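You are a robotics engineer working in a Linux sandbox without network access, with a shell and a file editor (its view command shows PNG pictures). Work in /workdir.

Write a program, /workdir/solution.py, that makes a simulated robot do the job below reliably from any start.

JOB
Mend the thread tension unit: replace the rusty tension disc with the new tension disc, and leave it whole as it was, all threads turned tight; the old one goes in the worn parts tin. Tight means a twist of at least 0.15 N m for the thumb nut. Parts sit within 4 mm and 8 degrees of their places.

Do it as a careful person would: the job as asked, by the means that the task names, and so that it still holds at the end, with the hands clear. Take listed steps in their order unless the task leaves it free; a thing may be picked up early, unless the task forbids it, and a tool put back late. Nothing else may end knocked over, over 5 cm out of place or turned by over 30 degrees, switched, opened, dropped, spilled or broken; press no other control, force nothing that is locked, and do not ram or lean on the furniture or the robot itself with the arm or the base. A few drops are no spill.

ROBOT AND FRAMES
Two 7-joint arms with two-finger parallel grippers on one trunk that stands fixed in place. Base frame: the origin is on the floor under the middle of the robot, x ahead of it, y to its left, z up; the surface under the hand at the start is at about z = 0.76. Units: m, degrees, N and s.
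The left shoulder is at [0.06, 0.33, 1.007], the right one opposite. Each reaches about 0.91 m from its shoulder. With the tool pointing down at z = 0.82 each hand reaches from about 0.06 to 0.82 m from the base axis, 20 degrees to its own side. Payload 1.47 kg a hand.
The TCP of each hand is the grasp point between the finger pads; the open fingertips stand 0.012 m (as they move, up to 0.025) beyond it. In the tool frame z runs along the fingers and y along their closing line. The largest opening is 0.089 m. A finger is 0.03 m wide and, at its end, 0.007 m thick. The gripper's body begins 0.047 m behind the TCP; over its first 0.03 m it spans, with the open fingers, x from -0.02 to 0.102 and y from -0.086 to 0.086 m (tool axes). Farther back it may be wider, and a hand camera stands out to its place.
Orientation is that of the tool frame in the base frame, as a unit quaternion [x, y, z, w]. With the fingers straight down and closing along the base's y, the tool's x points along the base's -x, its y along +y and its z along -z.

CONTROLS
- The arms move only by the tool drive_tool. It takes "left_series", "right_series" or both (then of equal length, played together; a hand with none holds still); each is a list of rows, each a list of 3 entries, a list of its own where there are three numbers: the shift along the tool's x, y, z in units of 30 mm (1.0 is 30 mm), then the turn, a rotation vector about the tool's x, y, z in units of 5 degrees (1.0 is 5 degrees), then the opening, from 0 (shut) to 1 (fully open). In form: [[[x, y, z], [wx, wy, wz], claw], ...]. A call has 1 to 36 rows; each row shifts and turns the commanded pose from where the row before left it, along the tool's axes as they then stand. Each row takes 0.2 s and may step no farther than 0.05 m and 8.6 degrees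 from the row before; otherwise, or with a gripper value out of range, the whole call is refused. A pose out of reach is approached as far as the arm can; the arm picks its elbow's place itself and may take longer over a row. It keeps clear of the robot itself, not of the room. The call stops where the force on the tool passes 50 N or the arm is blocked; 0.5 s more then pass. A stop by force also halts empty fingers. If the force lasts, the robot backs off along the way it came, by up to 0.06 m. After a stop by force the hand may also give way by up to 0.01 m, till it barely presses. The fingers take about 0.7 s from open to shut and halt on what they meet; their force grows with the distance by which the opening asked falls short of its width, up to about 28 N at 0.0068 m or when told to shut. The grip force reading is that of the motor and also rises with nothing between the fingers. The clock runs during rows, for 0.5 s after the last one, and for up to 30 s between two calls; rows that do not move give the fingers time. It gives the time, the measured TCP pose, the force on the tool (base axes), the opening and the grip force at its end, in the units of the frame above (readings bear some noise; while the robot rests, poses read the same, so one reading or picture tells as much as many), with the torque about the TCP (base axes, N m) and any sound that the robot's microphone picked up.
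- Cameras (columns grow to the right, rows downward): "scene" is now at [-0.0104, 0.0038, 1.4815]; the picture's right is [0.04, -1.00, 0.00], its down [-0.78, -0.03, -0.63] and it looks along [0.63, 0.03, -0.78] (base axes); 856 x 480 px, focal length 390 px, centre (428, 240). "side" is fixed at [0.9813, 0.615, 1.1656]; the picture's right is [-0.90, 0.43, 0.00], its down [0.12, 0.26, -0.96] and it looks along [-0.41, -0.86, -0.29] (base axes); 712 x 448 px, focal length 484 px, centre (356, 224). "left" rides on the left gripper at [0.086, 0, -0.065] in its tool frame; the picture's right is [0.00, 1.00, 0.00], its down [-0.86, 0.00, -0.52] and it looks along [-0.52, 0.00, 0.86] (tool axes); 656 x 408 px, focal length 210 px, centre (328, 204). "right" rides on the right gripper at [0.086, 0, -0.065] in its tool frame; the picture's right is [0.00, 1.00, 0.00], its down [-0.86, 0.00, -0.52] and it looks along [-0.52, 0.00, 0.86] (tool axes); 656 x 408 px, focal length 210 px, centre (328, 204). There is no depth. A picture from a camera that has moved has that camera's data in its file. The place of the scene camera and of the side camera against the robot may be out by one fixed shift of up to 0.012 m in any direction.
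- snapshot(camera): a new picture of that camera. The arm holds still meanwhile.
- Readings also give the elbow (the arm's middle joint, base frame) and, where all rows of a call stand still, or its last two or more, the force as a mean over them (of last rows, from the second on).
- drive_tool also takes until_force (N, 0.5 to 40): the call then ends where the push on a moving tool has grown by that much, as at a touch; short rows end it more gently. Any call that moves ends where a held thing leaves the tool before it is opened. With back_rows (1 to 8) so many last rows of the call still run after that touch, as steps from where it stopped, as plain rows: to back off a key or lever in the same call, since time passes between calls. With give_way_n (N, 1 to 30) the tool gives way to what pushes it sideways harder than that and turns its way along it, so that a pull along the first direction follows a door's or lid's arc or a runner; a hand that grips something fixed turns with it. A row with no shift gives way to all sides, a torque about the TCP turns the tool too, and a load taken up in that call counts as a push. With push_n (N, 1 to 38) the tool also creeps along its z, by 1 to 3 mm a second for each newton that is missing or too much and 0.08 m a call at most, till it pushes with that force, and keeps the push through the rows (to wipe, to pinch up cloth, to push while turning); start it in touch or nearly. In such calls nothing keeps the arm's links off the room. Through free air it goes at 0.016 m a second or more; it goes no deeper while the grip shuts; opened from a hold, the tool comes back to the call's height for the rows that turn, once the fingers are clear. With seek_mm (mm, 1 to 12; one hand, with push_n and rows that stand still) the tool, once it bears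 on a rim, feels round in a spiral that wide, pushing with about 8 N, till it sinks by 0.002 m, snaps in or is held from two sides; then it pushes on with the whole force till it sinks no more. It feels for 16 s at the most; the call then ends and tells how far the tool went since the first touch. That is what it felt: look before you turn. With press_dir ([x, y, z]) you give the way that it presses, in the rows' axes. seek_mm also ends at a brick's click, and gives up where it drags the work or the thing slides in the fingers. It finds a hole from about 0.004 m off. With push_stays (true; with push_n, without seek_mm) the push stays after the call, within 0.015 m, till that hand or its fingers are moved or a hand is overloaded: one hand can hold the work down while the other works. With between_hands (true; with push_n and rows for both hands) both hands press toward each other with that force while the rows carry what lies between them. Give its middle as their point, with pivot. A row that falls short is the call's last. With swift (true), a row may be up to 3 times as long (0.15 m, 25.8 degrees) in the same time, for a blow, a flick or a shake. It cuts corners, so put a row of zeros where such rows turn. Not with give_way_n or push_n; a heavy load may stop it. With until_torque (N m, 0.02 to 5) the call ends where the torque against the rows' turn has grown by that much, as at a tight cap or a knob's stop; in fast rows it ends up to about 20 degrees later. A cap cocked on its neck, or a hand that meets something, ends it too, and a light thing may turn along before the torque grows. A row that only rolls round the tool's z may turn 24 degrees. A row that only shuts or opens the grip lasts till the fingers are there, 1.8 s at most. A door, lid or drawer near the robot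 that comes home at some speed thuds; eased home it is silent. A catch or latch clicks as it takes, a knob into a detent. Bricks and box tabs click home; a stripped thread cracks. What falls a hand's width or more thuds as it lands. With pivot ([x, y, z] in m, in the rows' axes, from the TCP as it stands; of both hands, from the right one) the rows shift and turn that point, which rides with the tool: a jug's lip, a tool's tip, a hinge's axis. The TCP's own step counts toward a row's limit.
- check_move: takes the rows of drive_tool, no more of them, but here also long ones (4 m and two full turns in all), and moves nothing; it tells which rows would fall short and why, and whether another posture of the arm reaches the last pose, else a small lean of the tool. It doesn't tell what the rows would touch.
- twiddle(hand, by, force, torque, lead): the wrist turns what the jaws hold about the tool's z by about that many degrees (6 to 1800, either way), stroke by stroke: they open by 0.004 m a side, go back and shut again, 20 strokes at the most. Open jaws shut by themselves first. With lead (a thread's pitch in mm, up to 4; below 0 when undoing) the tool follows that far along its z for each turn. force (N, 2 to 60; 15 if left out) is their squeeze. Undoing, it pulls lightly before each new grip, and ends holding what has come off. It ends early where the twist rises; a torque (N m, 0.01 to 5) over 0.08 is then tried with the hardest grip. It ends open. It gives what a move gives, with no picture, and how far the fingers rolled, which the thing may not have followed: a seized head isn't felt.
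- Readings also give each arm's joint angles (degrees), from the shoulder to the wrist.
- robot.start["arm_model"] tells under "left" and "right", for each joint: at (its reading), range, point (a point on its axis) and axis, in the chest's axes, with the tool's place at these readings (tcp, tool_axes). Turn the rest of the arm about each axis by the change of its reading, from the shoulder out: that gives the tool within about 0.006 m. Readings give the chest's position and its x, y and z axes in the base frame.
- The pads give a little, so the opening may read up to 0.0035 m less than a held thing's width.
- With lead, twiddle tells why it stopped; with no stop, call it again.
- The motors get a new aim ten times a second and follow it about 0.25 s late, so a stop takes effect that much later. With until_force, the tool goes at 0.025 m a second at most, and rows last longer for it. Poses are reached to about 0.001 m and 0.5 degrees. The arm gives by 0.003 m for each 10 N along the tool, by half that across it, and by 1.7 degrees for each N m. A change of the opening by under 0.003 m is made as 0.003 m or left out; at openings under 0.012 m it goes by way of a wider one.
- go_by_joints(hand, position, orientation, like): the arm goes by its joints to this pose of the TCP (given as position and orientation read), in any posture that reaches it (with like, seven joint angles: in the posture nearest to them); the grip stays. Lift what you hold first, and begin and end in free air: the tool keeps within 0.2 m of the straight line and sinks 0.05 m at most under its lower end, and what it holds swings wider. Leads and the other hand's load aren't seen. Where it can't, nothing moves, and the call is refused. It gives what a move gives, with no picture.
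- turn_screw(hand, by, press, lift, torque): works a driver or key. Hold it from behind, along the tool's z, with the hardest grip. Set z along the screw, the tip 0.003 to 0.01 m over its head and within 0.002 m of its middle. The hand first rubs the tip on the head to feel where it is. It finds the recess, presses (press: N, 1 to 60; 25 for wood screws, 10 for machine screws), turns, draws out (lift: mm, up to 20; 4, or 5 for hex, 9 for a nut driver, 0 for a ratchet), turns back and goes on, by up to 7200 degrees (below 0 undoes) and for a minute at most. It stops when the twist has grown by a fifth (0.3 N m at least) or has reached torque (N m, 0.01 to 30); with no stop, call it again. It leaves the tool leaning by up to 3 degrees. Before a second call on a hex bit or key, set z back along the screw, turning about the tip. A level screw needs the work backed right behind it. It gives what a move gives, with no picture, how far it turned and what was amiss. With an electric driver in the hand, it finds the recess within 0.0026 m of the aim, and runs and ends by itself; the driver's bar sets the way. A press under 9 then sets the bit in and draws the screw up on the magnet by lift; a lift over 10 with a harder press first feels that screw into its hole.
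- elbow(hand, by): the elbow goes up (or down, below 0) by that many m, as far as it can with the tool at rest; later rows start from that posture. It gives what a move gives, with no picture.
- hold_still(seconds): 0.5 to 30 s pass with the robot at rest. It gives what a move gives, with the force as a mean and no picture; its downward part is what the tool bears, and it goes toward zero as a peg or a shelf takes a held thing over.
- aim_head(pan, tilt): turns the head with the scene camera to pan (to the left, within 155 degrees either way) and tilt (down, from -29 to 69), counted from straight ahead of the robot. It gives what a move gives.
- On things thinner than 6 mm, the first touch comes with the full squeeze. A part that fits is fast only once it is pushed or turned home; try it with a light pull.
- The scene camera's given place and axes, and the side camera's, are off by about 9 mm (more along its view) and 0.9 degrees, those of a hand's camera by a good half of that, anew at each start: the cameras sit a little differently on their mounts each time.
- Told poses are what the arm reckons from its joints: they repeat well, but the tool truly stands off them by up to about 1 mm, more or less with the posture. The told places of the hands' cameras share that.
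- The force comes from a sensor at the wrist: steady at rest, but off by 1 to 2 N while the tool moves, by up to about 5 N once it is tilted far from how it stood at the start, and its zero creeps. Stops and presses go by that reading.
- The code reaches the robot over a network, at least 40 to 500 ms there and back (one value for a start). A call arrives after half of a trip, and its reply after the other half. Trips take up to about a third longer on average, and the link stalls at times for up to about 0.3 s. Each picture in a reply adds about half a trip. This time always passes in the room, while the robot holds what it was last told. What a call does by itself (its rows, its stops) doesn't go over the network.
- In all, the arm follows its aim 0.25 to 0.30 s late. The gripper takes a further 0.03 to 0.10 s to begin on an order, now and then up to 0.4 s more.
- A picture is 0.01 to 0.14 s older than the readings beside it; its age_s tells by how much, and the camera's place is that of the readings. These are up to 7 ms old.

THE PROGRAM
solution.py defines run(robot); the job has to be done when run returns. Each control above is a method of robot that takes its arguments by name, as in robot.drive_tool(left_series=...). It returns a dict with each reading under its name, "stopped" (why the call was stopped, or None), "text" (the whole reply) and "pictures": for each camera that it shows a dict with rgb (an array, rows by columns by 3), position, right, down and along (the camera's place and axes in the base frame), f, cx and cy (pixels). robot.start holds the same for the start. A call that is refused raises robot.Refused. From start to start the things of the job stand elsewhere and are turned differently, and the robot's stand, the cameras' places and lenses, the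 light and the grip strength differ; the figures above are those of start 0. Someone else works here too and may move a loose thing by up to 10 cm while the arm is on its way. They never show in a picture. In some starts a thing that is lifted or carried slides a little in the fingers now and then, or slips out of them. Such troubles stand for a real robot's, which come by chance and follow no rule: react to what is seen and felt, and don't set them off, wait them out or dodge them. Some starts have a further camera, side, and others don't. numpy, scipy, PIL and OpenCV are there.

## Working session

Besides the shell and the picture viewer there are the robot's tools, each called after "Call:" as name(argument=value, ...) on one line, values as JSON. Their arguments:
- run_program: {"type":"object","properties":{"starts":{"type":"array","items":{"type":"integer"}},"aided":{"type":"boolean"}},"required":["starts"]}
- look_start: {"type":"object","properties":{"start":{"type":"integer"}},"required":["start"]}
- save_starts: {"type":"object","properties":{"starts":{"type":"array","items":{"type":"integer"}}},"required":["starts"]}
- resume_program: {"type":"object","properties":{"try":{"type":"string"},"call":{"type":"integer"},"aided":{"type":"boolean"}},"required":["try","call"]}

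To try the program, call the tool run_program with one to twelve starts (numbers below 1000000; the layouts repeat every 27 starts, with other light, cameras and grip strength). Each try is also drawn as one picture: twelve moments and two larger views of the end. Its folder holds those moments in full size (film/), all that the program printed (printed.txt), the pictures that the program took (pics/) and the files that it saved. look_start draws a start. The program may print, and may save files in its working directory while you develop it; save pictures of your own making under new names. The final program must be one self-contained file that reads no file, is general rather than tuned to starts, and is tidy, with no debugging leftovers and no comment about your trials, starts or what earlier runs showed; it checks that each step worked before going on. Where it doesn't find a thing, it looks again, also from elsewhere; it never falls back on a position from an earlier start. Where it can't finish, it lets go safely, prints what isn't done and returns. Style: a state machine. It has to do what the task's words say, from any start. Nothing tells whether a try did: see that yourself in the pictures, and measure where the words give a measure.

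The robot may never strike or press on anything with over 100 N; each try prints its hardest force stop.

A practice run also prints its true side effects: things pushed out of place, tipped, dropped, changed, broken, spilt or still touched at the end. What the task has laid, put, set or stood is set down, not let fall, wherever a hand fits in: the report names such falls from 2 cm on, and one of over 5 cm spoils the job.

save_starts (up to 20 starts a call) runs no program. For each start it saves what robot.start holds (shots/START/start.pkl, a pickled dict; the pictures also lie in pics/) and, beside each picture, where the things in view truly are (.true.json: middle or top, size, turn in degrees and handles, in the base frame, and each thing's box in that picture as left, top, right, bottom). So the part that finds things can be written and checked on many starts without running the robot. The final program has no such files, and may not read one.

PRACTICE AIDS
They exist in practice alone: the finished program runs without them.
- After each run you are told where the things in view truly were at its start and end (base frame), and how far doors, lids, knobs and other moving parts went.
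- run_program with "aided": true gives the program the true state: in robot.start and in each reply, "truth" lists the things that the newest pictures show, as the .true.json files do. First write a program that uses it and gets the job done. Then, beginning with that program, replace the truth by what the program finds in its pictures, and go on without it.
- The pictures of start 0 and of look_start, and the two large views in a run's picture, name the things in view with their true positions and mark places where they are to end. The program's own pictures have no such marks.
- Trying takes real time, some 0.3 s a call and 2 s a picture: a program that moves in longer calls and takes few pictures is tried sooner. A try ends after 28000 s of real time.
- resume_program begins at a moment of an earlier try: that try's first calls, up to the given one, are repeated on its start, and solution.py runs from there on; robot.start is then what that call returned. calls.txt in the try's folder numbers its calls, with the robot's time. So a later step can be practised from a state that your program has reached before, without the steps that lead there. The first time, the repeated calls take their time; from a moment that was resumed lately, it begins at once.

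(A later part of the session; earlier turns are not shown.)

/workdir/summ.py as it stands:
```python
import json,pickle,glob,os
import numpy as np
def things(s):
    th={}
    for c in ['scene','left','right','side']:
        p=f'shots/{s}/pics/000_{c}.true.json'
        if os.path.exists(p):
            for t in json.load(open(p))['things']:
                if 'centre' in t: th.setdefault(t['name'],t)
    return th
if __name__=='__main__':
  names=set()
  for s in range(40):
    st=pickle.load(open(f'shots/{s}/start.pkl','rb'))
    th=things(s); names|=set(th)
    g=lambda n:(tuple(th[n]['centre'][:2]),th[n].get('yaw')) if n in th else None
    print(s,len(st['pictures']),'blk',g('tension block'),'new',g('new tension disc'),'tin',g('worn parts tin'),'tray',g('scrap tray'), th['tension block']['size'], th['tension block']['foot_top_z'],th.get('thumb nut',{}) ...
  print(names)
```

```bash
cd /workdir; cat src/arm.py; cat src/dev.py; cat ed.py; cat lg.sh
```

```text
# ---------------------------------------------------------------- arm

def tool_rotation(yaw, pitch=0.0):
    """Fingers down; at yaw 0 the camera is on the robot's side; pitch leans them away from it."""
    return (Rotation.from_euler('z', yaw, degrees=True) * Rotation.from_quat([0, 1, 0, 0])
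            * Rotation.from_euler('y', -pitch, degrees=True))


def tip_length(width):
    """How far the fingertips stand beyond the TCP at this opening."""
    return np.sqrt(0.055 ** 2 - ((width - 0.018) / 2) ** 2) - 0.0297


def wrap(angle):
    return (angle + 180.0) % 360.0 - 180.0


class Arm:
    """Moves one hand to absolute poses by keeping track of its commanded pose."""

    def __init__(self, robot, side):
        self.robot, self.side = robot, side
        self.sign = 1 if side == 'left' else -1
        start = robot.start
        self.shoulder = np.add(start['chest position'], start['arm_model'][side]['point'][0])
        self.reply = start
        self.opening = OPEN
        self.pos, self.rot = self.measured()
        self.yaw = 0.0
        picture = start['pictures'][side]
        self.seen_tcp = told_axes(picture) @ (self.pos - picture['position'])

    def reading(self, name):
        return self.reply[f'{self.side}_{name}']

    def measured(self):
        return np.array(self.reading('position')), Rotation.from_quat(self.reading('orientation'))

    @property
    def width(self):
        return self.reading('gripper_width')

    @property
    def force(self):
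        return np.array(self.reading('ft_force'))

    @property
    def wrist(self):
        return self.reading('joint angles')[6]

    @property
    def pitch(self):
        return -np.degrees(np.arcsin(self.rot.apply([1, 0, 0])[2]))

    def tcp_in(self, picture):
        """Where the TCP was as this hand's camera took the picture."""
        return picture['position'] + self.seen_tcp @ told_axes(picture)

    def fingertips(self):
        """The two inner corners of each fingertip."""
        pos, rot = self.measured()
        return np.array([[pos + rot.apply([x, side * self.width / 2, tip_length(self.width)])
                          for x in (-0.009, 0.009)] for side in (1, -1)])

    def bearing(self, point):
        return np.degrees(np.arctan2(point[1] - self.shoulder[1], point[0] - self.shoulder[0]))

    def wrist_at(self, point, yaw):
        """The last joint's angle to be expected at this place and yaw."""
        return self.wrist + self.sign * (yaw - self.yaw - self.bearing(point) + self.bearing(self.pos))

    def reach_margin(self, point, yaw=0.0, pitch=0.0):
        axis = tool_rotation(yaw, pitch).apply([0, 0, 1])
        span = np.asarray(point) - 0.247 * axis - self.shoulder
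        along = span @ axis
        return 0.649 - np.hypot(along, np.linalg.norm(span - along * axis) - 0.076)

    def row(self, shift=(0, 0, 0), turn=(0, 0, 0)):
        return [[float(s) / 0.03 for s in shift], [float(t) / 5 for t in turn],
                float(np.clip(self.opening / OPEN, 0, 1))]

    def roll_rows(self, angle, step=23.9):
        """Rows that turn the hand about its own axis, anticlockwise as seen from behind it."""
        count = int(np.ceil(abs(angle) / step))
        return [self.row(turn=(0, 0, -angle / max(count, 1)))] * count

    def drive(self, rows, **options):
        """Plays rows; returns why they were stopped, or None."""
        for first in range(0, len(rows), 36):
            batch = rows[first:first + 36]
            self._take(self.robot.drive_tool(**{self.side + '_series': batch}, **options), batch, options)
            if self.reply['stopped']:
                return self.reply['stopped']
        return None

    def twist(self, angle, torque):
        """Turns what is between the fingers clockwise with the hardest grip; tells whether the
        torque was reached, and how far the fingers rolled."""
        reply = self.robot.twiddle(hand=self.side, by=angle, force=60, torque=torque, lead=1000 * THREAD_PITCH)
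        self._take(reply, [], {})
        self.pos, self.rot = self.measured()
        self.opening = self.width
        return 'torque asked' in (reply['stopped'] or ''), abs(reply['fingers rolled'])

    def _take(self, reply, rows, options):
        wrist, bearing = self.wrist, self.bearing(self.pos)
        self.reply = reply
        self._follow(rows, options)
        rough = self.yaw + self.sign * (self.wrist - wrist) + self.bearing(self.pos) - bearing
        closing = self.rot.apply([0, 1, 0])
        self.yaw = rough + wrap(np.degrees(np.arctan2(-closing[0], closing[1])) - rough)

    def _follow(self, rows, options):
        origin = self.pos
        for shift, turn, _ in rows:
            self.pos = self.pos + self.rot.apply(np.multiply(shift, 0.03))
            self.rot = self.rot * Rotation.from_rotvec(np.multiply(turn, 5.0), degrees=True)
        pos, rot = self.measured()
        stopped = self.reply['stopped'] or ''
        line = self.pos - origin
        if "row's line" in stopped and np.linalg.norm(line) > 1e-4:
            self.pos = origin + line * ((pos - origin) @ line) / (line @ line)
        elif 'measured one' in stopped or 'push_n' in options:
            self.pos = pos - COMPLIANCE * self.force * (not stopped)
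        free = np.linalg.norm(self.force) < 1.5
        if np.linalg.norm(pos - self.pos) > (0.002 if free else 0.008):
            self.pos = pos
        elif free:
            self.pos = self.pos + 0.15 * (pos - self.pos)
        error = (self.rot.inv() * rot).as_rotvec()
        gain = 1.0 if np.linalg.norm(error) > np.radians(1.5) or 'measured one' in stopped else 0.15 * free
        self.rot = self.rot * Rotation.from_rotvec(gain * error)

    def move(self, target, yaw=None, pitch=None, step=0.04, **options):
        """Goes straight to a pose; a long turn is partly made on the spot first."""
        target = np.asarray(target, float)
        yaw = self.yaw if yaw is None else yaw
        pitch = self.pitch if pitch is None else pitch
        count = int(max(1, np.ceil(np.linalg.norm(target - self.pos) / step),
                        np.ceil(abs(pitch - self.pitch) / 5)))
        rows, rot, yaw0, pitch0 = [], self.rot, self.yaw, self.pitch
        spare = abs(yaw - yaw0) - (7.5 if abs(pitch - pitch0) < 2 else 6.0) * count
        if spare > 0 and abs(pitch0) < 2:
            spare *= np.sign(yaw - yaw0)
            rows = self.roll_rows(spare)
            rot, yaw0 = rot * Rotation.from_euler('z', -spare, degrees=True), yaw0 + spare
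        elif spare > 0:
            count = int(np.ceil(abs(yaw - yaw0) / 6))
        for share in np.arange(1, count + 1) / count:
            goal = tool_rotation(yaw0 + share * (yaw - yaw0), pitch0 + share * (pitch - pitch0))
            rows.append(self.row(rot.inv().apply((target - self.pos) / count),
                                 (rot.inv() * goal).as_rotvec(degrees=True)))
            rot = goal
        return self.drive(rows, **options)

    def lift(self, height, step=0.02, **options):
        """Goes straight up or down to this height of the TCP."""
        count = int(max(1, np.ceil(abs(height - self.pos[2]) / step)))
        shift = self.rot.inv().apply([0, 0, (height - self.pos[2]) / count])
        return self.drive([self.row(shift)] * count, **options)

    def feel_to(self, target, force=2.5):
        """Creeps toward the target till something bears the hand; gives the way that is left."""
        left = np.linalg.norm(target - self.pos)
        while left > 0.0015:
            count = int(np.ceil(left / 0.004))
            step = self.row(self.rot.inv().apply((target - self.pos) / count))
            stopped = self.drive([step] * count, until_force=force)
            before, left = left, np.linalg.norm(target - self.pos)
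            if not stopped or 'force' not in stopped or before - left < 0.0015 or left < 0.0095:
                break
        return left

    def feel_down(self, height, force=2.5):
        return self.feel_to(np.append(self.pos[:2], height), force)

    def set_opening(self, opening):
        self.opening = opening
        self.drive([self.row()])

    def rest(self, seconds):
        self.reply = self.robot.hold_still(seconds=seconds)


# ---- development wrapper (not part of the final program) ----
import pickle as _pickle
_SHORT={'thumb nut':'nut','tension spring':'spr','brass pressure disc':'cup','rusty tension disc':'old','new tension disc':'new','tension block':'blk','worn parts tin':'tin'}
_LOG=open('log.txt','w')
np.set_printoptions(precision=4,suppress=True,legacy='1.25')
def log(*a):
    print(*a,file=_LOG); _LOG.flush()
class _Spy:
    def __init__(s,robot):
        s._r=robot; s.start=robot.start; s.Refused=robot.Refused; s.truth={}; s.full={}; s.shots=[]; s.last=robot.start; s.n=0; s.side='right'
        s._truth(robot.start)
    def _truth(s,r):
        out=[]
        for t in r.get('truth',[]):
            if t['name'] in _SHORT and 'centre' in t:
                k=_SHORT[t['name']]; v=(tuple(t['centre']),t['tilt']); s.full[k]=t
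                if s.truth.get(k)!=v: out.append('%s%s y%d t%d'%(k,[int(round(x*1000)) for x in t['centre']],t['yaw'],t['tilt']))
                s.truth[k]=v
        return ' '.join(out)
    def __getattr__(s,name):
        f=getattr(s._r,name)
        def g(**kw):
            import sys
            fr=sys._getframe(1); chain=[]
            while fr and len(chain)<5 and fr.f_code.co_name not in('run','_run'): chain.append(fr.f_code.co_name); fr=fr.f_back
            s.n+=1
            r=f(**kw); tr=s._truth(r); tag='<'.join(chain)
            if name=='snapshot':
                p=r['pictures'][kw['camera']]
                s.shots.append(dict(tag=tag,n=s.n,camera=kw['camera'],cam={k:v for k,v in p.items() if k!='rgb'},truth=dict(s.full),seen=[_SHORT.get(t['name']) for t in r.get('truth',[])],last={k:v for k,v in s.last.items() if k not in('pictures','truth','text')}))
                _pickle.dump(s.shots,open('shots.pkl','wb'))
                log('#%d snap %d'%(s.n,len(s.shots)-1),kw['camera'],tag,tr)
            elif 'time_s' in r:
                s.last=r
                k='left' if 'left_series' in kw and 'right_series' not in kw else 'right' if 'right_series' in kw else kw.get('hand',s.side); s.side=k
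                extra=[x.replace('stopped in row','STOP').replace('the force on the tool changed by as much as was asked','force').split('; the commanded')[0][:170] for x in r['text'].split('\n') if not x.startswith(('time_s','left_','right_','chest','head','left joints','right joints'))]
                R=Rotation.from_quat(r[k+'_orientation']); z=R.apply([0,0,1]); x=R.apply([-1,0,0])
                log('#%d %.0fs'%(s.n,r['time_s']),tag,k[0],[round(v*1000,1) for v in r[k+'_position']],'ln%.1f,%.1f yw%.0f j%.0f'%(np.degrees(z[0]),np.degrees(z[1]),np.degrees(np.arctan2(x[1],x[0])),r[k+'_joint angles'][6]),'F%s'%r[k+'_ft_force'],'Tz%.2f'%r[k+'_wrist_torque'][2],'w%.1f/%.0f'%(r[k+'_gripper_width']*1000,r[k+'_gripper_force']),' '.join(extra),tr)
            return r
        return g
_run=run
def run(robot):
    import traceback
    try: _run(_Spy(robot))
    except Exception:
        log(traceback.format_exc()); raise
class F:
    def __init__(s,n): s.p='/workdir/src/%s.py'%n; s.s=open(s.p).read()
    def rep(s,a,b):
        assert s.s.count(a)==1,(s.s.count(a),a); s.s=s.s.replace(a,b); s.save()
    def all(s,a,b):
        assert a in s.s,a; s.s=s.s.replace(a,b); s.save()
    def fn(s,name,b):
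        "replace method/function name by text b"
        import re
        m=re.search(r'^( *)def %s\('%name,s.s,re.M); assert m,name
        ind=m.group(1); e=re.compile(r'^ {0,%d}[^ \n]'%len(ind),re.M).search(s.s,s.s.index('\n',m.end())+1)
        end=e.start() if e else len(s.s); old=s.s[m.start():end]; tail=old[len(old.rstrip('\n')):]
        s.s=s.s[:m.start()]+(b.strip('\n')+tail if b.strip() else '')+s.s[end:]; s.save()
    def save(s): open(s.p,'w').write(s.s)
#!/bin/bash
# lg.sh run from to  : compact log between call numbers
awk -v a=$2 -v b=$3 '/^#/{n=substr($1,2)+0} n>=a&&n<=b' /workdir/runs/$1/log.txt | sed 's/<work//; s/drive<//; s/set_opening/open/; s/feel_to<feel_down/feel/; s/ (right hand)//; s/ (left hand)//; s/ Tz-\?0.0[0-9]//; s/ t0//g' | cut -c1-${4:-220}
```

```bash
cd /workdir; cat src/job.py
```

```text
# ---------------------------------------------------------------- job

class State(Enum):
    SURVEY = auto()
    MEASURE = auto()
    CHOOSE = auto()
    UNSCREW = auto()
    TAKE_OFF = auto()
    PUT_ASIDE = auto()
    DISCARD = auto()
    PICK = auto()
    SEARCH = auto()
    FIT = auto()
    SCREW_DOWN = auto()
    TIGHTEN = auto()
    INSPECT = auto()
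    RECOVER = auto()
    DONE = auto()


class Setback(Exception):
    """A step has failed, but the job can go on."""


class GiveUp(Exception):
    """The job can't be finished."""


class Job:
    """The state machine: each state is the method of its name and returns the next state."""

    def __init__(self, robot):
        self.robot = robot
        self.arms = [Arm(robot, side) for side in ('left', 'right')]
        self.arm = self.map = self.overview = self.nut_top = None
        self.mount = np.zeros(6)
        self.level = TABLE
        self.boxes = {}
        self.places = {}
        self.stack = [OLD, CUP, SPRING, NUT]
        self.held = self.wanted = None
        self.nut_rise = 0.0
        self.misfits = 0
        self.discarded = self.tight = False

    def work(self):
        state, setbacks = State.SURVEY, 0
        while state is not State.DONE:
            try:
                state = getattr(self, state.name.lower())()
            except (Setback, self.robot.Refused) as setback:
                setbacks += 1
                if setbacks > MOST_SETBACKS:
                    raise GiveUp(str(setback)) from setback
                print(f'{state.name}: {setback}')
                state = State.RECOVER

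    # ------------------------------------------------------------ states

    def survey(self):
        """Finds the things roughly, and chooses the arm that reaches them best."""
        self.park(self.arms)
        for view in self.head_views():
            block, score = find_box(view, BLOCK, np.array([0.6, 0.0, self.level]), 0.4)
            if score > 0.6:
                break
        else:
            raise GiveUp('the tension unit is nowhere to be seen')
        self.overview = (view, block)
        self.boxes = {BLOCK: block}
        tin, score = find_box(view, TIN, block[:3], 0.45)
        if score > 0.4:
            self.boxes[TIN] = tin
        discs = part_candidates(view, NEW, block[:3] + NEW.height / 2 * UP, 0.35)
        self.places = {NEW: centre for score, centre in discs[:1] if score > 0.5}

        def strain(arm):
            margins = [arm.reach_margin(self.above(point))
                       for point in [*self.boxes.values(), *self.places.values()]]
            lacking = np.maximum(0.02 - np.array(margins), 0)
            return 9 * lacking[0] + lacking.sum() - 0.01 * margins[0]

        self.arm = min(self.arms, key=strain)
        return State.MEASURE

    def measure(self):
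        """Calibrates the hand camera on the unit, feels the unit's height and maps the table."""
        arm, (overview, rough) = self.arm, self.overview
        back = unit((arm.shoulder - self.stud) * [1, 1, 0])
        arm.opening = 0.05
        self.go(self.above(self.stud + 0.06 * back, 0.22), self.yaw_for(self.stud, EASY_WRIST), 0)
        views = [self.look()]
        poses = [self.see_box(views[0], BLOCK, 0.3)]
        for wrist in (EASY_WRIST, -25, 60, 145):
            if poses[-1] is None:
                raise Setback('the tension unit is not where it was seen')
            self.go(self.above(poses[0], 0.13), self.yaw_for(poses[0], wrist), 0)
            views.append(self.look())
            poses.append(self.see_box(views[-1], BLOCK, 0.25))
        if poses[-1] is None:
            raise Setback('the tension unit is not where it was seen')
        self.boxes[BLOCK], mount = calibrate(views, poses, self.level)
        if min(box_score(view, BLOCK, self.boxes[BLOCK]) for view in views[1:]) < 0.5:
            raise Setback('the views of the tension unit do not agree')
        self.nut_top = self.feel_top()
        self.level = self.nut_top - NUT.seat - NUT.height
        self.boxes[BLOCK], self.mount = calibrate(views, poses, self.level)
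        shift = self.stud - rough[:3]
        overview.eye = overview.eye + shift
        self.map = TableMap(overview, self.stud)
        self.places = {part: centre + shift for part, centre in self.places.items()}
        if TIN in self.boxes:
            self.boxes[TIN][:3] += shift
        return State.CHOOSE

    def choose(self):
        """Decides on the next step from what is on the stud and in the hand."""
        in_order = self.stack == MENDED[:len(self.stack)] and self.discarded
        if self.held is OLD:
            return State.DISCARD
        if self.held:
            due = in_order and self.held is MENDED[len(self.stack)]
            return State.FIT if due and self.misfits < 2 else State.PUT_ASIDE
        if self.stack and not in_order:
            return State.UNSCREW if self.stack[-1] is NUT else State.TAKE_OFF
        if self.stack != MENDED:
            self.wanted = MENDED[len(self.stack)] if self.discarded else OLD
            return State.PICK
        return State.INSPECT if self.tight else State.SCREW_DOWN

    def unscrew(self):
        self.tight = False
        self.reach_nut(-STROKE / 2)
        for _ in range(14):
            self.regrip_nut(-STROKE / 2)
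            self.arm.drive(self.arm.roll_rows(STROKE))
            self.nut_rise = min(self.nut_rise + THREAD_PITCH * STROKE / 360, THREAD_LENGTH)
            if self.nut_rise > 0.7 * THREAD_LENGTH and self.comes_away():
                self.held = self.stack.pop()
                self.lift_clear()
                return State.CHOOSE
        raise Setback('the thumb nut does not come off')

    def take_off(self):
        """Lifts the topmost part off the stud."""
        arm, part = self.arm, self.stack[-1]
        seat = part.seat + THREAD_LENGTH * (part is NUT)
        arm.opening = part.diameter + 0.012
        self.hover_over_stud(EASY_WRIST)
        self.descend(self.above(self.stud, self.grip_height(part, seat)))
        arm.set_opening(part.squeeze)
        self.held = self.stack.pop()
        if not self.holds():
            self.held, self.wanted = None, part
            self.let_go(part)
            self.places[part] = self.stud
            return State.SEARCH
        if part is CUP and self.stack == [OLD]:
            self.shed_old_disc()
        self.lift_clear()
        return State.CHOOSE

    def put_aside(self):
        """Stands the held part on a bare spot of the table."""
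        arm, part = self.arm, self.held
        for _ in range(6):
            spot = self.free_spot()
            grip = self.above(spot, self.grip_height(part))
            self.hover(grip, *self.best_pose(grip, part.diameter + 0.014, [arm.pitch]))
            patch = level_grid(spot, 0.03, 0.002).reshape(-1, 3)
            view = self.look()
            pixels = view.project(patch)
            if view.share(view.sample(view.colour('table'), pixels), pixels) > 0.9:
                break
            self.map.block_off(spot, 0.02)
        else:
            raise Setback('there is no bare spot on the table')
        if self.set_down(self.grip_point(part, spot)) > 0.006:
            self.map.block_off(spot, 0.02)
            raise Setback(f'something is under the {part.name}')
        self.places[part] = spot + part.height / 2 * UP
        self.held, self.misfits = None, 0
        self.let_go(part)
        return State.CHOOSE

    def discard(self):
        """Sets the rusty disc down in the tin."""
        arm = self.arm
        for _ in range(4):
            tin = self.boxes[TIN] if TIN in self.boxes else self.search_box(TIN)
            grip = self.above(tin, self.grip_height(OLD, TIN_FLOOR))
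            self.hover(grip, *self.best_pose(grip, 0.05, closing=np.degrees(tin[3])))
            seen = self.see_box(self.look(), TIN)
            self.boxes[TIN] = self.search_box(TIN) if seen is None else seen
            if seen is not None and spacing(seen, tin) < 0.02 and abs(np.sin(seen[3] - tin[3])) < 0.3:
                break
        else:
            raise Setback('the tin does not stay in its place')
        if self.set_down(self.grip_point(OLD, seen[:3] + TIN_FLOOR * UP)) > 0.012:
            raise Setback('the rusty disc does not get down into the tin')
        self.held = None
        self.let_go(OLD, 0.007)
        self.discarded = self.sees_old_disc_in_tin(self.look())
        self.places[OLD] = seen[:3]
        return State.CHOOSE

    def pick(self):
        """Picks the wanted part up from where it stands."""
        arm, part = self.arm, self.wanted
        arm.opening = part.diameter + 0.016
        for _ in range(4):
            if part not in self.places:
                return State.SEARCH
            place = self.places[part]
            grip = self.above(place, self.grip_height(part, place[2] - part.height / 2 - self.level))
            self.hover(grip, *self.best_pose(grip, arm.opening))
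            seen = self.see_part(self.look(), part, place, 0.12, 0.55)
            if not seen:
                return State.SEARCH
            self.places[part] = seen[0]
            if spacing(seen[0], place) < 0.012:
                break
        grip = self.grip_point(part, self.places[part] - part.height / 2 * UP)
        self.go(grip + 0.035 * UP)
        self.descend(grip)
        arm.set_opening(part.squeeze)
        self.held = part
        self.misfits = 2 if abs(arm.pitch) > 2 else 0
        self.check_grip()
        self.lift_clear()
        return State.CHOOSE

    def search(self):
        """Looks for the wanted part from several sides."""
        part = self.wanted
        around = self.places.pop(part, self.stud)
        around = self.above(around, part.height / 2)
        for view in self.views_round(around):
            if part is OLD and self.sees_old_disc_in_tin(view):
                self.discarded = True
                return State.CHOOSE
            for centre in self.see_part(view, part, around, 0.25, 0.4):
                grip = self.above(centre, self.grip_height(part))
                self.hover(grip, *self.best_pose(grip, part.diameter + 0.016))
                for confirmed in self.see_part(self.look(), part, centre, 0.04, 0.55):
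                    self.places[part] = confirmed
                    return State.PICK
        raise GiveUp(f'the {part.name} is nowhere to be seen')

    def fit(self):
        """Lowers the held part over the stud onto its seat; gives the nut its first turn."""
        arm, part = self.arm, self.held
        seated = self.grip_height(part, part.seat + THREAD_LENGTH * (part is NUT))
        self.misfits += 1
        view = self.hover_over_stud(150 * arm.sign if part is NUT else EASY_WRIST)
        offset = self.held_offset(view)
        self.go(self.above(self.stud - offset, self.grip_height(part, STUD_TOP + 0.007)))
        if not self.thread_on(self.level + seated):
            raise Setback(f'the {part.name} does not go over the stud')
        if part is NUT:
            arm.drive(arm.roll_rows(-290), push_n=4, pivot=arm.rot.inv().apply(offset).tolist())
            self.check_grip()
            if self.comes_away():
                raise Setback('the thumb nut has not caught its thread')
            self.nut_rise = arm.measured()[0][2] - self.level - self.grip_height(NUT, NUT.seat)
        self.stack.append(part)
        self.held = None
        self.let_go(part)
        return State.CHOOSE

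    def screw_down(self):
        self.reach_nut(STROKE / 2)
        for _ in range(14):
            self.regrip_nut(STROKE / 2)
            step = 23.9 if self.nut_rise > 0.002 else 12
            if 'torque' in (self.arm.drive(self.arm.roll_rows(-STROKE, step), until_torque=0.1) or ''):
                return State.TIGHTEN
            self.nut_rise = max(self.nut_rise - THREAD_PITCH * STROKE / 360, 0)
        raise Setback('the thumb nut does not come to its seat')

    def tighten(self):
        self.regrip_nut(0)
        for _ in range(6):
            reached, rolled = self.arm.twist(45, TWIST)
            if reached and rolled < 10:
                self.nut_rise, self.tight = 0.0, True
                self.let_go(NUT)
                return State.CHOOSE
        raise Setback('the thumb nut does not get tight')

    def inspect(self):
        """Checks that the unit is as tall as it was and the rusty disc in the tin; clears away."""
        self.hover_over_stud(self.arm.wrist)
        self.nut_rise = self.feel_top() - self.nut_top
        if self.nut_rise > 0.003:
            self.tight = False
            raise Setback('the thumb nut stands too high')
        self.withdraw()
        return State.DONE

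    def recover(self):
        """Gets the hand clear, and finds out where a part that it has lost has gone."""
        arm = self.arm
        if self.map is None:
            self.withdraw()
            return State.SURVEY
        if self.holds() and self.rise():
            return State.CHOOSE
        stuck = self.holds()
        part, self.held = self.held, None
        self.let_go(part)
        if part is None:
            return State.CHOOSE
        if spacing(arm.pos, self.stud) < 0.015:
            self.stack.append(part)
            return State.CHOOSE if stuck else State.TAKE_OFF
        self.wanted, self.places[part] = part, arm.pos
        return State.SEARCH

    # ------------------------------------------------------------ places

    @property
    def stud(self):
        """The point of the table under the stud."""
        return self.boxes[BLOCK][:3]

    def above(self, point, height=CARRY):
        return np.array([point[0], point[1], self.level + height])

    @staticmethod
    def grip_height(part, underside=0.0):
        """The TCP's height over the table in an upright grip, with the part's underside this high."""
        return underside + part.clearance + tip_length(part.diameter)

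    def grip_point(self, part, foot):
        """Where the TCP of the hand, leaning as it does, holds the part that stands on foot."""
        axis = self.arm.rot.apply([0, 0, 1])
        tips = foot + (part.clearance + 0.008 * np.hypot(*axis[:2])) * UP
        return tips - tip_length(part.diameter) * axis + 0.004 * axis * [1, 1, 0]

    def yaw_for(self, point, wrist):
        """The yaw at which the last joint stands at this angle."""
        arm = self.arm
        return arm.yaw + arm.sign * (wrist - arm.wrist_at(point, arm.yaw))

    def best_pose(self, grip, opening, pitches=(0, 8, -8, 16, -16, 24, -24, 32, -32), closing=None):
        """The yaw and pitch in which the hand reaches a grip and stays clearest of other things."""
        arm = self.arm
        fingers = [[x, side * (opening / 2 + y), z] for side in (1, -1) for x in (-0.015, 0.015)
                   for y, z in ((0.007, 0.024), (0.015, 0.004), (0.03, -0.02), (0.042, -0.047))]
        housing = [[x, y, -0.047] for x in (0.05, 0.075, 0.102) for y in (-0.025, 0, 0.025)]

        def cost(pose):
            yaw, pitch = pose
            rotation = tool_rotation(yaw, pitch)
            hand = grip + rotation.apply(fingers + housing)
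            height = hand[:, 2] - self.level
            reach = min(arm.reach_margin(point, yaw, pitch) for point in (grip, self.hover_point(grip, rotation)))
            near_stud = np.maximum(0.05 - spacing(hand, self.stud), 0)[height < 0.09]
            near_things = np.maximum(0.015 - self.map.at(self.map.room, hand), 0)[height < 0.04]
            low = np.maximum(0.04 - height[len(fingers):], 0)
            askew = 0 if closing is None else np.cos(np.radians(yaw - closing)) ** 2
            return (5000 * max(0.012 - reach, 0) + 3000 * (near_stud.sum() + low.sum()) + 200 * near_things.sum()
                    + abs(pitch) + 15 * askew + 20 * max(0, -np.cos(np.radians(yaw))) + 0.02 * abs(yaw - arm.yaw))

        yaws = [yaw for yaw in range(-400, 400, 10) if abs(arm.wrist_at(grip, yaw)) < 140]
        return min(((yaw, pitch) for pitch in pitches for yaw in yaws), key=cost)

    def hover_point(self, grip, rotation):
        axis = rotation.apply([0, 0, 1])
        return grip + axis * (self.level + CARRY - grip[2]) / axis[2]

    def free_spot(self):
        """A point of the table near the unit, in easy reach, with room all round it."""
        grid = self.map.grid
        lacking = [0.06 - self.map.room, 0.08 - self.map.margin, 0.1 - spacing(grid, self.stud),
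                   spacing(grid, self.arm.shoulder) - 0.66]
        lacking += [0.075 - spacing(grid, place) for part, place in self.places.items()
                    if part not in self.stack and part is not self.held]
        cost = spacing(grid, self.stud) + 5 * np.maximum(lacking, 0).sum(axis=0)
        return grid.reshape(-1, 3)[cost.argmin()]

    # ------------------------------------------------------------ looking

    def look(self):
        side = self.arm.side
        return View(self.robot.snapshot(camera=side)['pictures'][side], self.mount, self.arm.fingertips())

    def head_views(self):
        for pan, tilt in ((0, 50), (20, 45), (-20, 45), (0, 62)):
            self.robot.aim_head(pan=pan, tilt=tilt)
            yield View(self.robot.snapshot(camera='scene')['pictures']['scene'])

    def views_round(self, point):
        """Pictures of the table from above a point, and then from places round it."""
        arm = self.arm
        for ahead, aside, yaw in ((0, 0, 0), (0, 0, 80), (0, 0, -80), (-0.12, 0, 0), (0, 0.18, 0), (0, -0.18, 0)):
            place = self.above(point + [ahead, aside, 0], 0.19)
            while arm.reach_margin(place) < 0.015:
                place += 0.01 * unit((arm.shoulder - place) * [1, 1, 0])
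            wrist = arm.wrist_at(place, arm.bearing(place) + yaw)
            self.lift_clear()
            self.go(place, self.yaw_for(place, np.clip(wrap(wrist), -150, 150)), 0)
            yield self.look()

    def see_box(self, view, box, least=0.5):
        pose, score = find_box(view, box, self.boxes.get(box, self.stud)[:3], 0.14 if box in self.boxes else 0.45)
        log('   box', box.name, pose, score)
        return pose if score > least else None

    def search_box(self, box):
        around = self.boxes.get(box, self.stud)[:3]
        for view in self.views_round(around):
            pose, score = find_box(view, box, around, 0.45)
            if score > 0.5:
                self.boxes[box] = pose
                return pose
        raise GiveUp(f'the {box.name} is nowhere to be seen')

    def see_part(self, view, part, around, radius, least):
        """The places on the level of around where the picture shows the part, best first."""
        others = [(self.stud + height * UP, 0.02) for height in np.arange(0.02, 0.08, 0.01)]
        others += [(place, other.diameter / 2) for other, place in self.places.items()
                   if other is not part and other not in self.stack]
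        found = [fit_part(view, part, centre) for score, centre in part_candidates(view, part, around, radius)
                 if score > least - 0.1 and self.map.at(self.map.margin, centre) > 0
                 and all(np.linalg.norm(np.cross(unit(centre - view.eye), point - view.eye)) > size
                         for point, size in others)]
        log('   part', part.name, found)
        return [centre for centre, score in sorted(found, key=lambda each: -each[1]) if score > least]

    def sees_old_disc_in_tin(self, view):
        tin = self.see_box(view, TIN, 0.4)
        if tin is None:
            return False
        floor = tin[:3] + (TIN_FLOOR + OLD.height / 2) * UP
        return any(score > 0.4 and spacing(centre, floor) < 0.032
                   for score, centre in part_candidates(view, OLD, floor, 0.03))

    def held_offset(self, view):
        """How far the held part's middle stands off the hand's axis, along the pads."""
        part, along = self.held, self.arm.rot.apply([1, 0, 0])
        middle = self.arm.tcp_in(view.picture) + (part.height / 2 - self.grip_height(part)) * UP
        shifts = np.linspace(-0.008, 0.008, 41)[:, None]
        scores = part_score(view, part, middle + shifts * along) - 25 * np.abs(shifts[:, 0])
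        shift = fit_outlines(lambda trial: [(view, *part_outline(part, middle + trial * along, UP, view.eye))],
                             shifts[scores.argmax()], [0.001], (2, 1.5))
        log('   held', part.name, shift, scores.max())
        return shift * along

    # ------------------------------------------------------------ handling

    def holds(self):
        return self.held is not None and abs(self.arm.width - self.held.diameter) < 0.003

    def check_grip(self):
        if self.held and not self.holds():
            raise Setback(f'the {self.held.name} is not in the fingers')

    def go(self, target, yaw=None, pitch=None):
        stopped = self.arm.move(target, yaw, pitch)
        self.check_grip()
        if stopped or np.linalg.norm(self.arm.measured()[0] - target) > 0.006:
            raise Setback(f'the hand did not get to its place ({stopped})')

    def descend(self, target):
        if self.arm.feel_to(target) > 0.003:
            raise Setback('something is in the way of the fingers')

    def rise(self):
        """Rises to the height at which the hand travels, unless the stud keeps hold of the part."""
        arm, start, height = self.arm, self.arm.pos[2], self.level + CARRY
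        if start > height - 0.002:
            return True
        if not self.held or spacing(arm.pos, self.stud) > 0.015:
            return not arm.lift(height)
        stopped = arm.lift(height, 0.005, until_force=6)
        if stopped and self.holds():
            arm.feel_down(start)
        return not stopped

    def lift_clear(self):
        risen = self.rise()
        self.check_grip()
        if not risen:
            raise Setback('the hand is held back')

    def hover(self, grip, yaw, pitch):
        self.lift_clear()
        self.go(self.hover_point(grip, tool_rotation(yaw, pitch)), yaw, pitch)

    def hover_over_stud(self, wrist):
        """Goes over the stud and measures its place anew; gives the last picture."""
        for _ in range(4):
            before = self.stud
            self.lift_clear()
            self.go(self.above(before, CARRY + 0.002), self.yaw_for(before, wrist), 0)
            view = self.look()
            seen = self.see_box(view, BLOCK)
            self.boxes[BLOCK] = self.search_box(BLOCK) if seen is None else seen
            if seen is not None and spacing(seen, before) < 0.008:
                return view
        raise Setback('the tension unit does not stay in its place')

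    def set_down(self, grip):
        """Lowers the held part till it rests; gives how much higher than the grip point that is."""
        self.go(grip + 0.03 * UP)
        left = self.arm.feel_down(grip[2] - 0.008, 2)
        self.check_grip()
        return left - 0.008

    def let_go(self, part, gap=0.012):
        arm = self.arm
        arm.set_opening(max(arm.width, part.diameter if part else 0) + gap)
        self.lift_clear()

    def feel_top(self):
        """The height of the nut's top, felt with the fingers shut."""
        arm = self.arm
        arm.opening = 0.0
        self.go(self.above(self.stud, CARRY + 0.006))
        arm.set_opening(0.0)
        if arm.feel_down(self.level + CARRY - 0.035, 2) < 0.003:
            raise Setback('the top of the tension unit is not to be felt')
        top = arm.measured()[0][2] - SHUT_TIP
        arm.lift(top + 0.035)
        return top

    def shed_old_disc(self):
        """Holds the pressure disc just off its seat till the rusty disc no longer clings to it."""
        arm = self.arm
        arm.lift(arm.pos[2] + 0.01, 0.005, until_force=6)
        for _ in range(20):
            self.check_grip()
            view = self.look()
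            toward = unit((view.eye - self.stud) * [1, 1, 0])
            spokes = Rotation.from_euler('z', np.linspace(-35, 35, 9)[:, None], degrees=True).apply(toward)
            rim = self.above(self.stud, OLD.seat + 0.003) + OLD.diameter / 2 * spokes
            if view.sample(view.colour(OLD.colour), view.project(rim)).mean() > 0.2:
                return
            arm.rest(1.5)
        arm.feel_down(self.level + self.grip_height(CUP, CUP.seat), 2)
        self.stack.append(CUP)
        self.held = None
        raise Setback('the rusty disc clings to the pressure disc')

    def thread_on(self, seated):
        """Feels the held part over the stud's tip and down to this height of the TCP."""
        arm = self.arm
        on_tip = self.level + self.grip_height(self.held, STUD_TOP)
        for _ in range(4):
            arm.feel_down(seated - 0.005, 2)
            self.check_grip()
            height = arm.measured()[0][2]
            if height < seated + (0.0015 if self.held is NUT else 0.003):
                return True
            if height > on_tip - 0.004:
                arm.drive([arm.row()] * 3, push_n=4, seek_mm=4)
            else:
                arm.rest(0.5)
                arm.move(arm.pos + 2 * COMPLIANCE * arm.force * [1, 1, 0])
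                arm.feel_down(seated - 0.005, 4)
            self.check_grip()
            if arm.measured()[0][2] < seated + (0.0015 if self.held is NUT else 0.003):
                return True
        return False

    def comes_away(self):
        """Pulls lightly at the nut, and tells whether it follows."""
        arm = self.arm
        height = arm.measured()[0][2]
        arm.lift(height + 0.0028)
        if arm.measured()[0][2] > height + 0.0013 and abs(arm.force[2]) < 3:
            return True
        arm.lift(height)
        return False

    def reach_nut(self, wrist):
        self.arm.opening = NUT.diameter + 0.012
        self.hover_over_stud(0.9 * self.arm.sign * wrist)
        self.descend(self.above(self.stud, self.grip_height(NUT, NUT.seat + self.nut_rise)))

    def regrip_nut(self, wrist):
        """Opens, turns the hand back to this wrist angle and takes hold of the nut again."""
        arm = self.arm
        arm.opening = NUT.diameter + 0.012
        grip = self.above(self.stud, self.grip_height(NUT, NUT.seat + self.nut_rise))
        arm.drive([arm.row(), arm.row(arm.rot.inv().apply(grip - arm.pos))]
                  + arm.roll_rows(wrist - arm.sign * arm.wrist))
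        arm.set_opening(NUT.squeeze)
        if abs(arm.width - NUT.diameter) > 0.003:
            raise Setback('the thumb nut is not between the fingers')

    def park(self, arms):
        for arm in arms:
            arm.move([0.36, arm.sign * 0.46, 1.08], arm.sign * 45, 0)

    def withdraw(self):
        arm = self.arm
        arm.lift(max(arm.pos[2], self.level + CARRY))
        arm.move(self.above(arm.pos + 0.12 * unit(arm.shoulder - arm.pos), 0.25), pitch=0)

    def abandon(self, reason):
        """Sets down what the hand holds, clears away and tells what is left to do."""
        if self.arm:
            with suppress(Setback, self.robot.Refused):
                if self.holds():
                    self.put_aside()
            with suppress(Setback, self.robot.Refused):
                if self.holds():
                    self.arm.feel_down(self.level, 2)
                self.held = None
                self.let_go(None)
                self.withdraw()
        fitted = self.stack == MENDED[:len(self.stack)]
        left = ['put the rusty disc in the tin'] * (not self.discarded)
        left += [f'fit the {part.name}' for part in MENDED[len(self.stack) if fitted else 0:]]
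        left += ['tighten the thumb nut'] * (not self.tight)
        print(f'Stopped: {reason}. Not done: {", ".join(left) or "the last check"}.')


def run(robot):
    job = Job(robot)
    try:
        job.work()
    except GiveUp as reason:
        job.abandon(reason)
    else:
        print('The tension unit is mended.')
```

```bash
cd /workdir; ls runs | tail -50 | tr '\n' ' '; echo; cat slides.py; grep -l "left the tool\|no longer\|slipped" runs/*/log.txt | head -20; grep -h "left the tool\|no longer\|slipped" runs/*/log.txt | cut -c1-330 | head -20
```

```text
003_start0 004_start0 005_start0 005_start1 005_start7 006_start0 007_start0 008_start0 009_start0 010_start0 011_start0 012_start0 013_start0 013_start1 013_start11 013_start14 013_start2 013_start3 013_start4 013_start5 013_start6 013_start7 013_start8 013_start9 014_start9 015_start14 016_start10 016_start12 017_start13 017_start15 017_start16 017_start17 017_start18 017_start19 017_start20 017_start21 017_start22 017_start23 017_start24 017_start25 
import re,sys,glob,numpy as np
for d in sys.argv[1:]:
    st={}; out=[]; held=None; base=None
    for l in open(d+'/log.txt'):
        m=re.match(r'#(\d+) (\d+)s (\S+) [lr] \[([^\]]*)\].* w([\d.]+)/(\d+)',l)
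        ch=re.findall(r'(\w{3})\[(-?\d+), (-?\d+), (-?\d+)\] y(-?\d+) t(\d+)',l)
        if m: tcp=np.array([float(x) for x in m.group(4).split(',')]); w=float(m.group(5)); f=int(m.group(6))
        for k,x,y,z,yw,t in ch:
            p=np.array([x,y,z],float)
            if k in st and m is not None or k in st:
                near=np.linalg.norm(p-tcp+[0,0,22])<12
                if not near and np.linalg.norm(p-st[k])>2.5 and k in('blk','tin','new'): out.append('%s %s moved %s'%(l.split()[0],k,p-st[k]))
                if near and f>8 and m and p[2]>845:
                    o=p-tcp
                    if np.hypot(*o[:2])>1.8 or int(t)>2: out.append('%s %s off %s t%s'%(l.split()[0],k,o.round(1),t))
                    if held==k and abs(o[2]-base)>1.6: out.append('%s %s dz %.1f'%(l.split()[0],k,o[2]-base))
                    held,base=k,o[2]
            st[k]=p
        if m and f<8: held=None
    print(d,'; '.join(out[:14]))
runs/013_start5/log.txt
runs/013_start7/log.txt
runs/017_start13/log.txt
#90 138s drive<lift<take<go r [658.3, -156.3, 872.1] ln0.1,0.1 yw-15 j-118 F[0.1, -0.1, -0.3] Tz0.01 w0.0/22 STOP 4 (right hand): the held thing left the tool cup[659, -157, 803] y-89 t0
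#58 101s drive<lift<park<go r [595.1, -158.2, 814.5] ln-0.1,0.2 yw90 j68 F[-0.1, -0.2, 0.3] Tz0.00 w0.0/23 STOP 4 (right hand): the held thing left the tool nut[595, -159, 767] y75 t0
#265 385s drive<lift<rise<lift_clear<pick r [712.2, -251.9, 873.6] ln0.0,0.3 yw-60 j-128 F[0.2, 0.2, -0.1] Tz-0.01 w0.0/21 STOP 5 (right hand): the held thing left the tool new[704, -240, 764] y-72 t0
```

```bash
cd /workdir; for d in runs/017*; do echo "$d: $(tr '\n' '|' < $d/printed.txt | cut -c1-400)"; done 2>/dev/null | head -40; cat t_map.py; cat t_tin3.py
```

```text
runs/017_start13: FIT: the new disc does not go over the stud|FIT: the new disc does not go over the stud|FIT: the new disc does not go over the stud|FIT: the new disc does not go over the stud|FIT: the new disc does not go over the stud|FIT: the new disc does not go over the stud|PICK: the new disc is not in the fingers|FIT: the new disc does not go over the stud|FIT: the pressure disc does not go over the stud|Th
runs/017_start15: FIT: the new disc does not go over the stud|FIT: the new disc does not go over the stud|FIT: the new disc does not go over the stud|FIT: the new disc does not go over the stud|FIT: the new disc does not go over the stud|FIT: the new disc does not go over the stud|FIT: the new disc does not go over the stud|FIT: the new disc does not go over the stud|FIT: the pressure disc does not go over the stud
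runs/017_start16: PICK: the thumb nut is not in the fingers|The tension unit is mended.|
runs/017_start17: DISCARD: the hand did not get to its place (None)|DISCARD: the hand did not get to its place (None)|DISCARD: the hand did not get to its place (None)|DISCARD: the hand did not get to its place (None)|DISCARD: the hand did not get to its place (None)|DISCARD: the hand did not get to its place (None)|DISCARD: the hand did not get to its place (None)|DISCARD: the hand did not get to its place (None)|
runs/017_start18: TAKE_OFF: the pressure disc is not in the fingers|PICK: the new disc is not in the fingers|FIT: the pressure disc does not go over the stud|FIT: the pressure disc does not go over the stud|The tension unit is mended.|
runs/017_start19: The tension unit is mended.|
runs/017_start20: FIT: the new disc does not go over the stud|FIT: the new disc does not go over the stud|FIT: the new disc does not go over the stud|FIT: the new disc does not go over the stud|FIT: the new disc does not go over the stud|The tension unit is mended.|
runs/017_start21: FIT: the new disc does not go over the stud|The tension unit is mended.|
runs/017_start22: The tension unit is mended.|
runs/017_start23: PICK: something is in the way of the fingers|PICK: something is in the way of the fingers|PICK: something is in the way of the fingers|PICK: something is in the way of the fingers|PICK: something is in the way of the fingers|PICK: something is in the way of the fingers|PICK: something is in the way of the fingers|PICK: something is in the way of the fingers|PICK: something is in the way of the fin
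runs/017_start24: FIT: the new disc does not go over the stud|FIT: the new disc does not go over the stud|FIT: the pressure disc does not go over the stud|The tension unit is mended.|
runs/017_start25: The tension unit is mended.|
exec(open('/workdir/vz.py').read())
from summ import things
import glob
ims=[]; out=[]
for r in sorted(glob.glob('runs/01[367]_start*')):
    s=int(r.split('start')[1]); sh=load(r); v=View(pic(sh[0])); T0=things(s); T=sh[-1]['truth']
    b,sb=find_box(v,BLOCK,np.array([0.6,0,TABLE]),0.4); e=b[:2]-T0['tension block']['centre'][:2]
    t,st=find_box(v,TIN,b[:3],0.45); m=TableMap(v,b[:3])
    hs=[]
    for x in sh[1:]:
        l=x['last']; tcp=np.array(l[x['camera']+'_position']); TT=x['truth'].get('tin')
        if TT and np.hypot(*(TT['centre']-tcp)[:2])<0.04 and tcp[2]>0.86 and len(hs)<2:
            q,sq=find_box(View(pic(x),fingertips=tips(x)),TIN,np.r_[TT['centre'][:2],TABLE]+[0.02,0.02,0],0.14); hs.append('%.2f/%d'%(sq,spacing(q,TT['centre'])*1000 if q is not None else -1))
    bs=[find_box(View(pic(x),fingertips=tips(x)),BLOCK,np.r_[x['truth']['blk']['centre'][:2],TABLE],0.14)[1] for x in sh[1:12:3] if 'measure' in x['tag'] or 'stud' in x['tag']]
    print(s,'blk %.2f tin %.2f err %d'%(sb,st,1000*spacing(t[:2]-e,T['tin']['centre'])),'berth %.3f'%m.at(m.berth,b),hs,np.round(bs,2))
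    im=v.sample(v.picture['rgb'],v.project(m.grid)).copy(); im[m.berth<0.13,1:]//=2; im[m.berth<0,0]//=2; im[(m.room>0.06)&(m.margin>0.08)&(m.berth>0.13),0]//=2
    ims.append(cv2.resize(im[::-1,::-1][70:250,30:300],None,fx=0.8,fy=0.8,interpolation=cv2.INTER_AREA))
montage(ims,7,'/workdir/pics/a.png')
exec(open('/workdir/vz.py').read())
from summ import things
import glob
def wall(v,pose):
    P,_=box_outline(Box('','',0.090,0.069,(0.013,0.013)),pose,v.eye); px=v.project(P)
    return np.percentile(v.sample(v.shade,px),[25,50]), np.median(-np.diff(v.sample(v.tone,px),axis=1),0)
def floor(v,pose):
    P,_=box_outline(Box('','',0.05,0.035,(0.004,0.004)),pose,v.eye); px=v.project(P)
    h=-np.diff(v.sample(v.tone,px),axis=1)
    return np.median(v.sample(v.shade,px)), np.percentile(h[:,0],[10,90]), np.percentile(h[:,1],[10,90])
A=[];F=[];H=[]
for r in sorted(glob.glob('runs/01[367]_start*')):
    s=int(r.split('start')[1]); sh=load(r); v=View(pic(sh[0])); T=sh[-1]['truth']; T0=things(s)
    b,sb=find_box(v,BLOCK,np.array([0.6,0,TABLE]),0.4); e=b[:2]-T0['tension block']['centre'][:2]
    t=fit_box(v,TIN,np.r_[T['tin']['centre'][:2]+e,TABLE,np.radians(T['tin']['yaw'])]); A.append(np.hstack([*wall(v,t),*floor(v,t),box_score(v,TIN,t)]))
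    f,sf=find_box(v,TIN,np.r_[0.95,-0.35,TABLE],0.15)
    if f is not None and sf>0.4: F.append(np.hstack([*wall(v,f),*floor(v,f),sf]))
    for x in sh[1:]:
        l=x['last']; tcp=np.array(l[x['camera']+'_position']); T=x['truth'].get('tin')
        if T and np.hypot(*(T['centre']-tcp)[:2])<0.04 and l[x['camera']+'_gripper_force']>8:
            v=View(pic(x),fingertips=tips(x)); t=fit_box(v,TIN,np.r_[T['centre'][:2],TABLE,np.radians(T['yaw'])],(8,5,3,2,1.5)); H.append(np.hstack([*wall(v,t),*floor(v,t),box_score(v,TIN,t)]))
np.set_printoptions(precision=2,suppress=True,linewidth=200)
print('wall25 wall50 hueR hueG | floor shade, r10 r90 g10 g90 score')
for n,X in(('scene',A),('felt',F),('hand',H)): print(n,len(X)); print(np.percentile(X,[0,50,100],axis=0))
```

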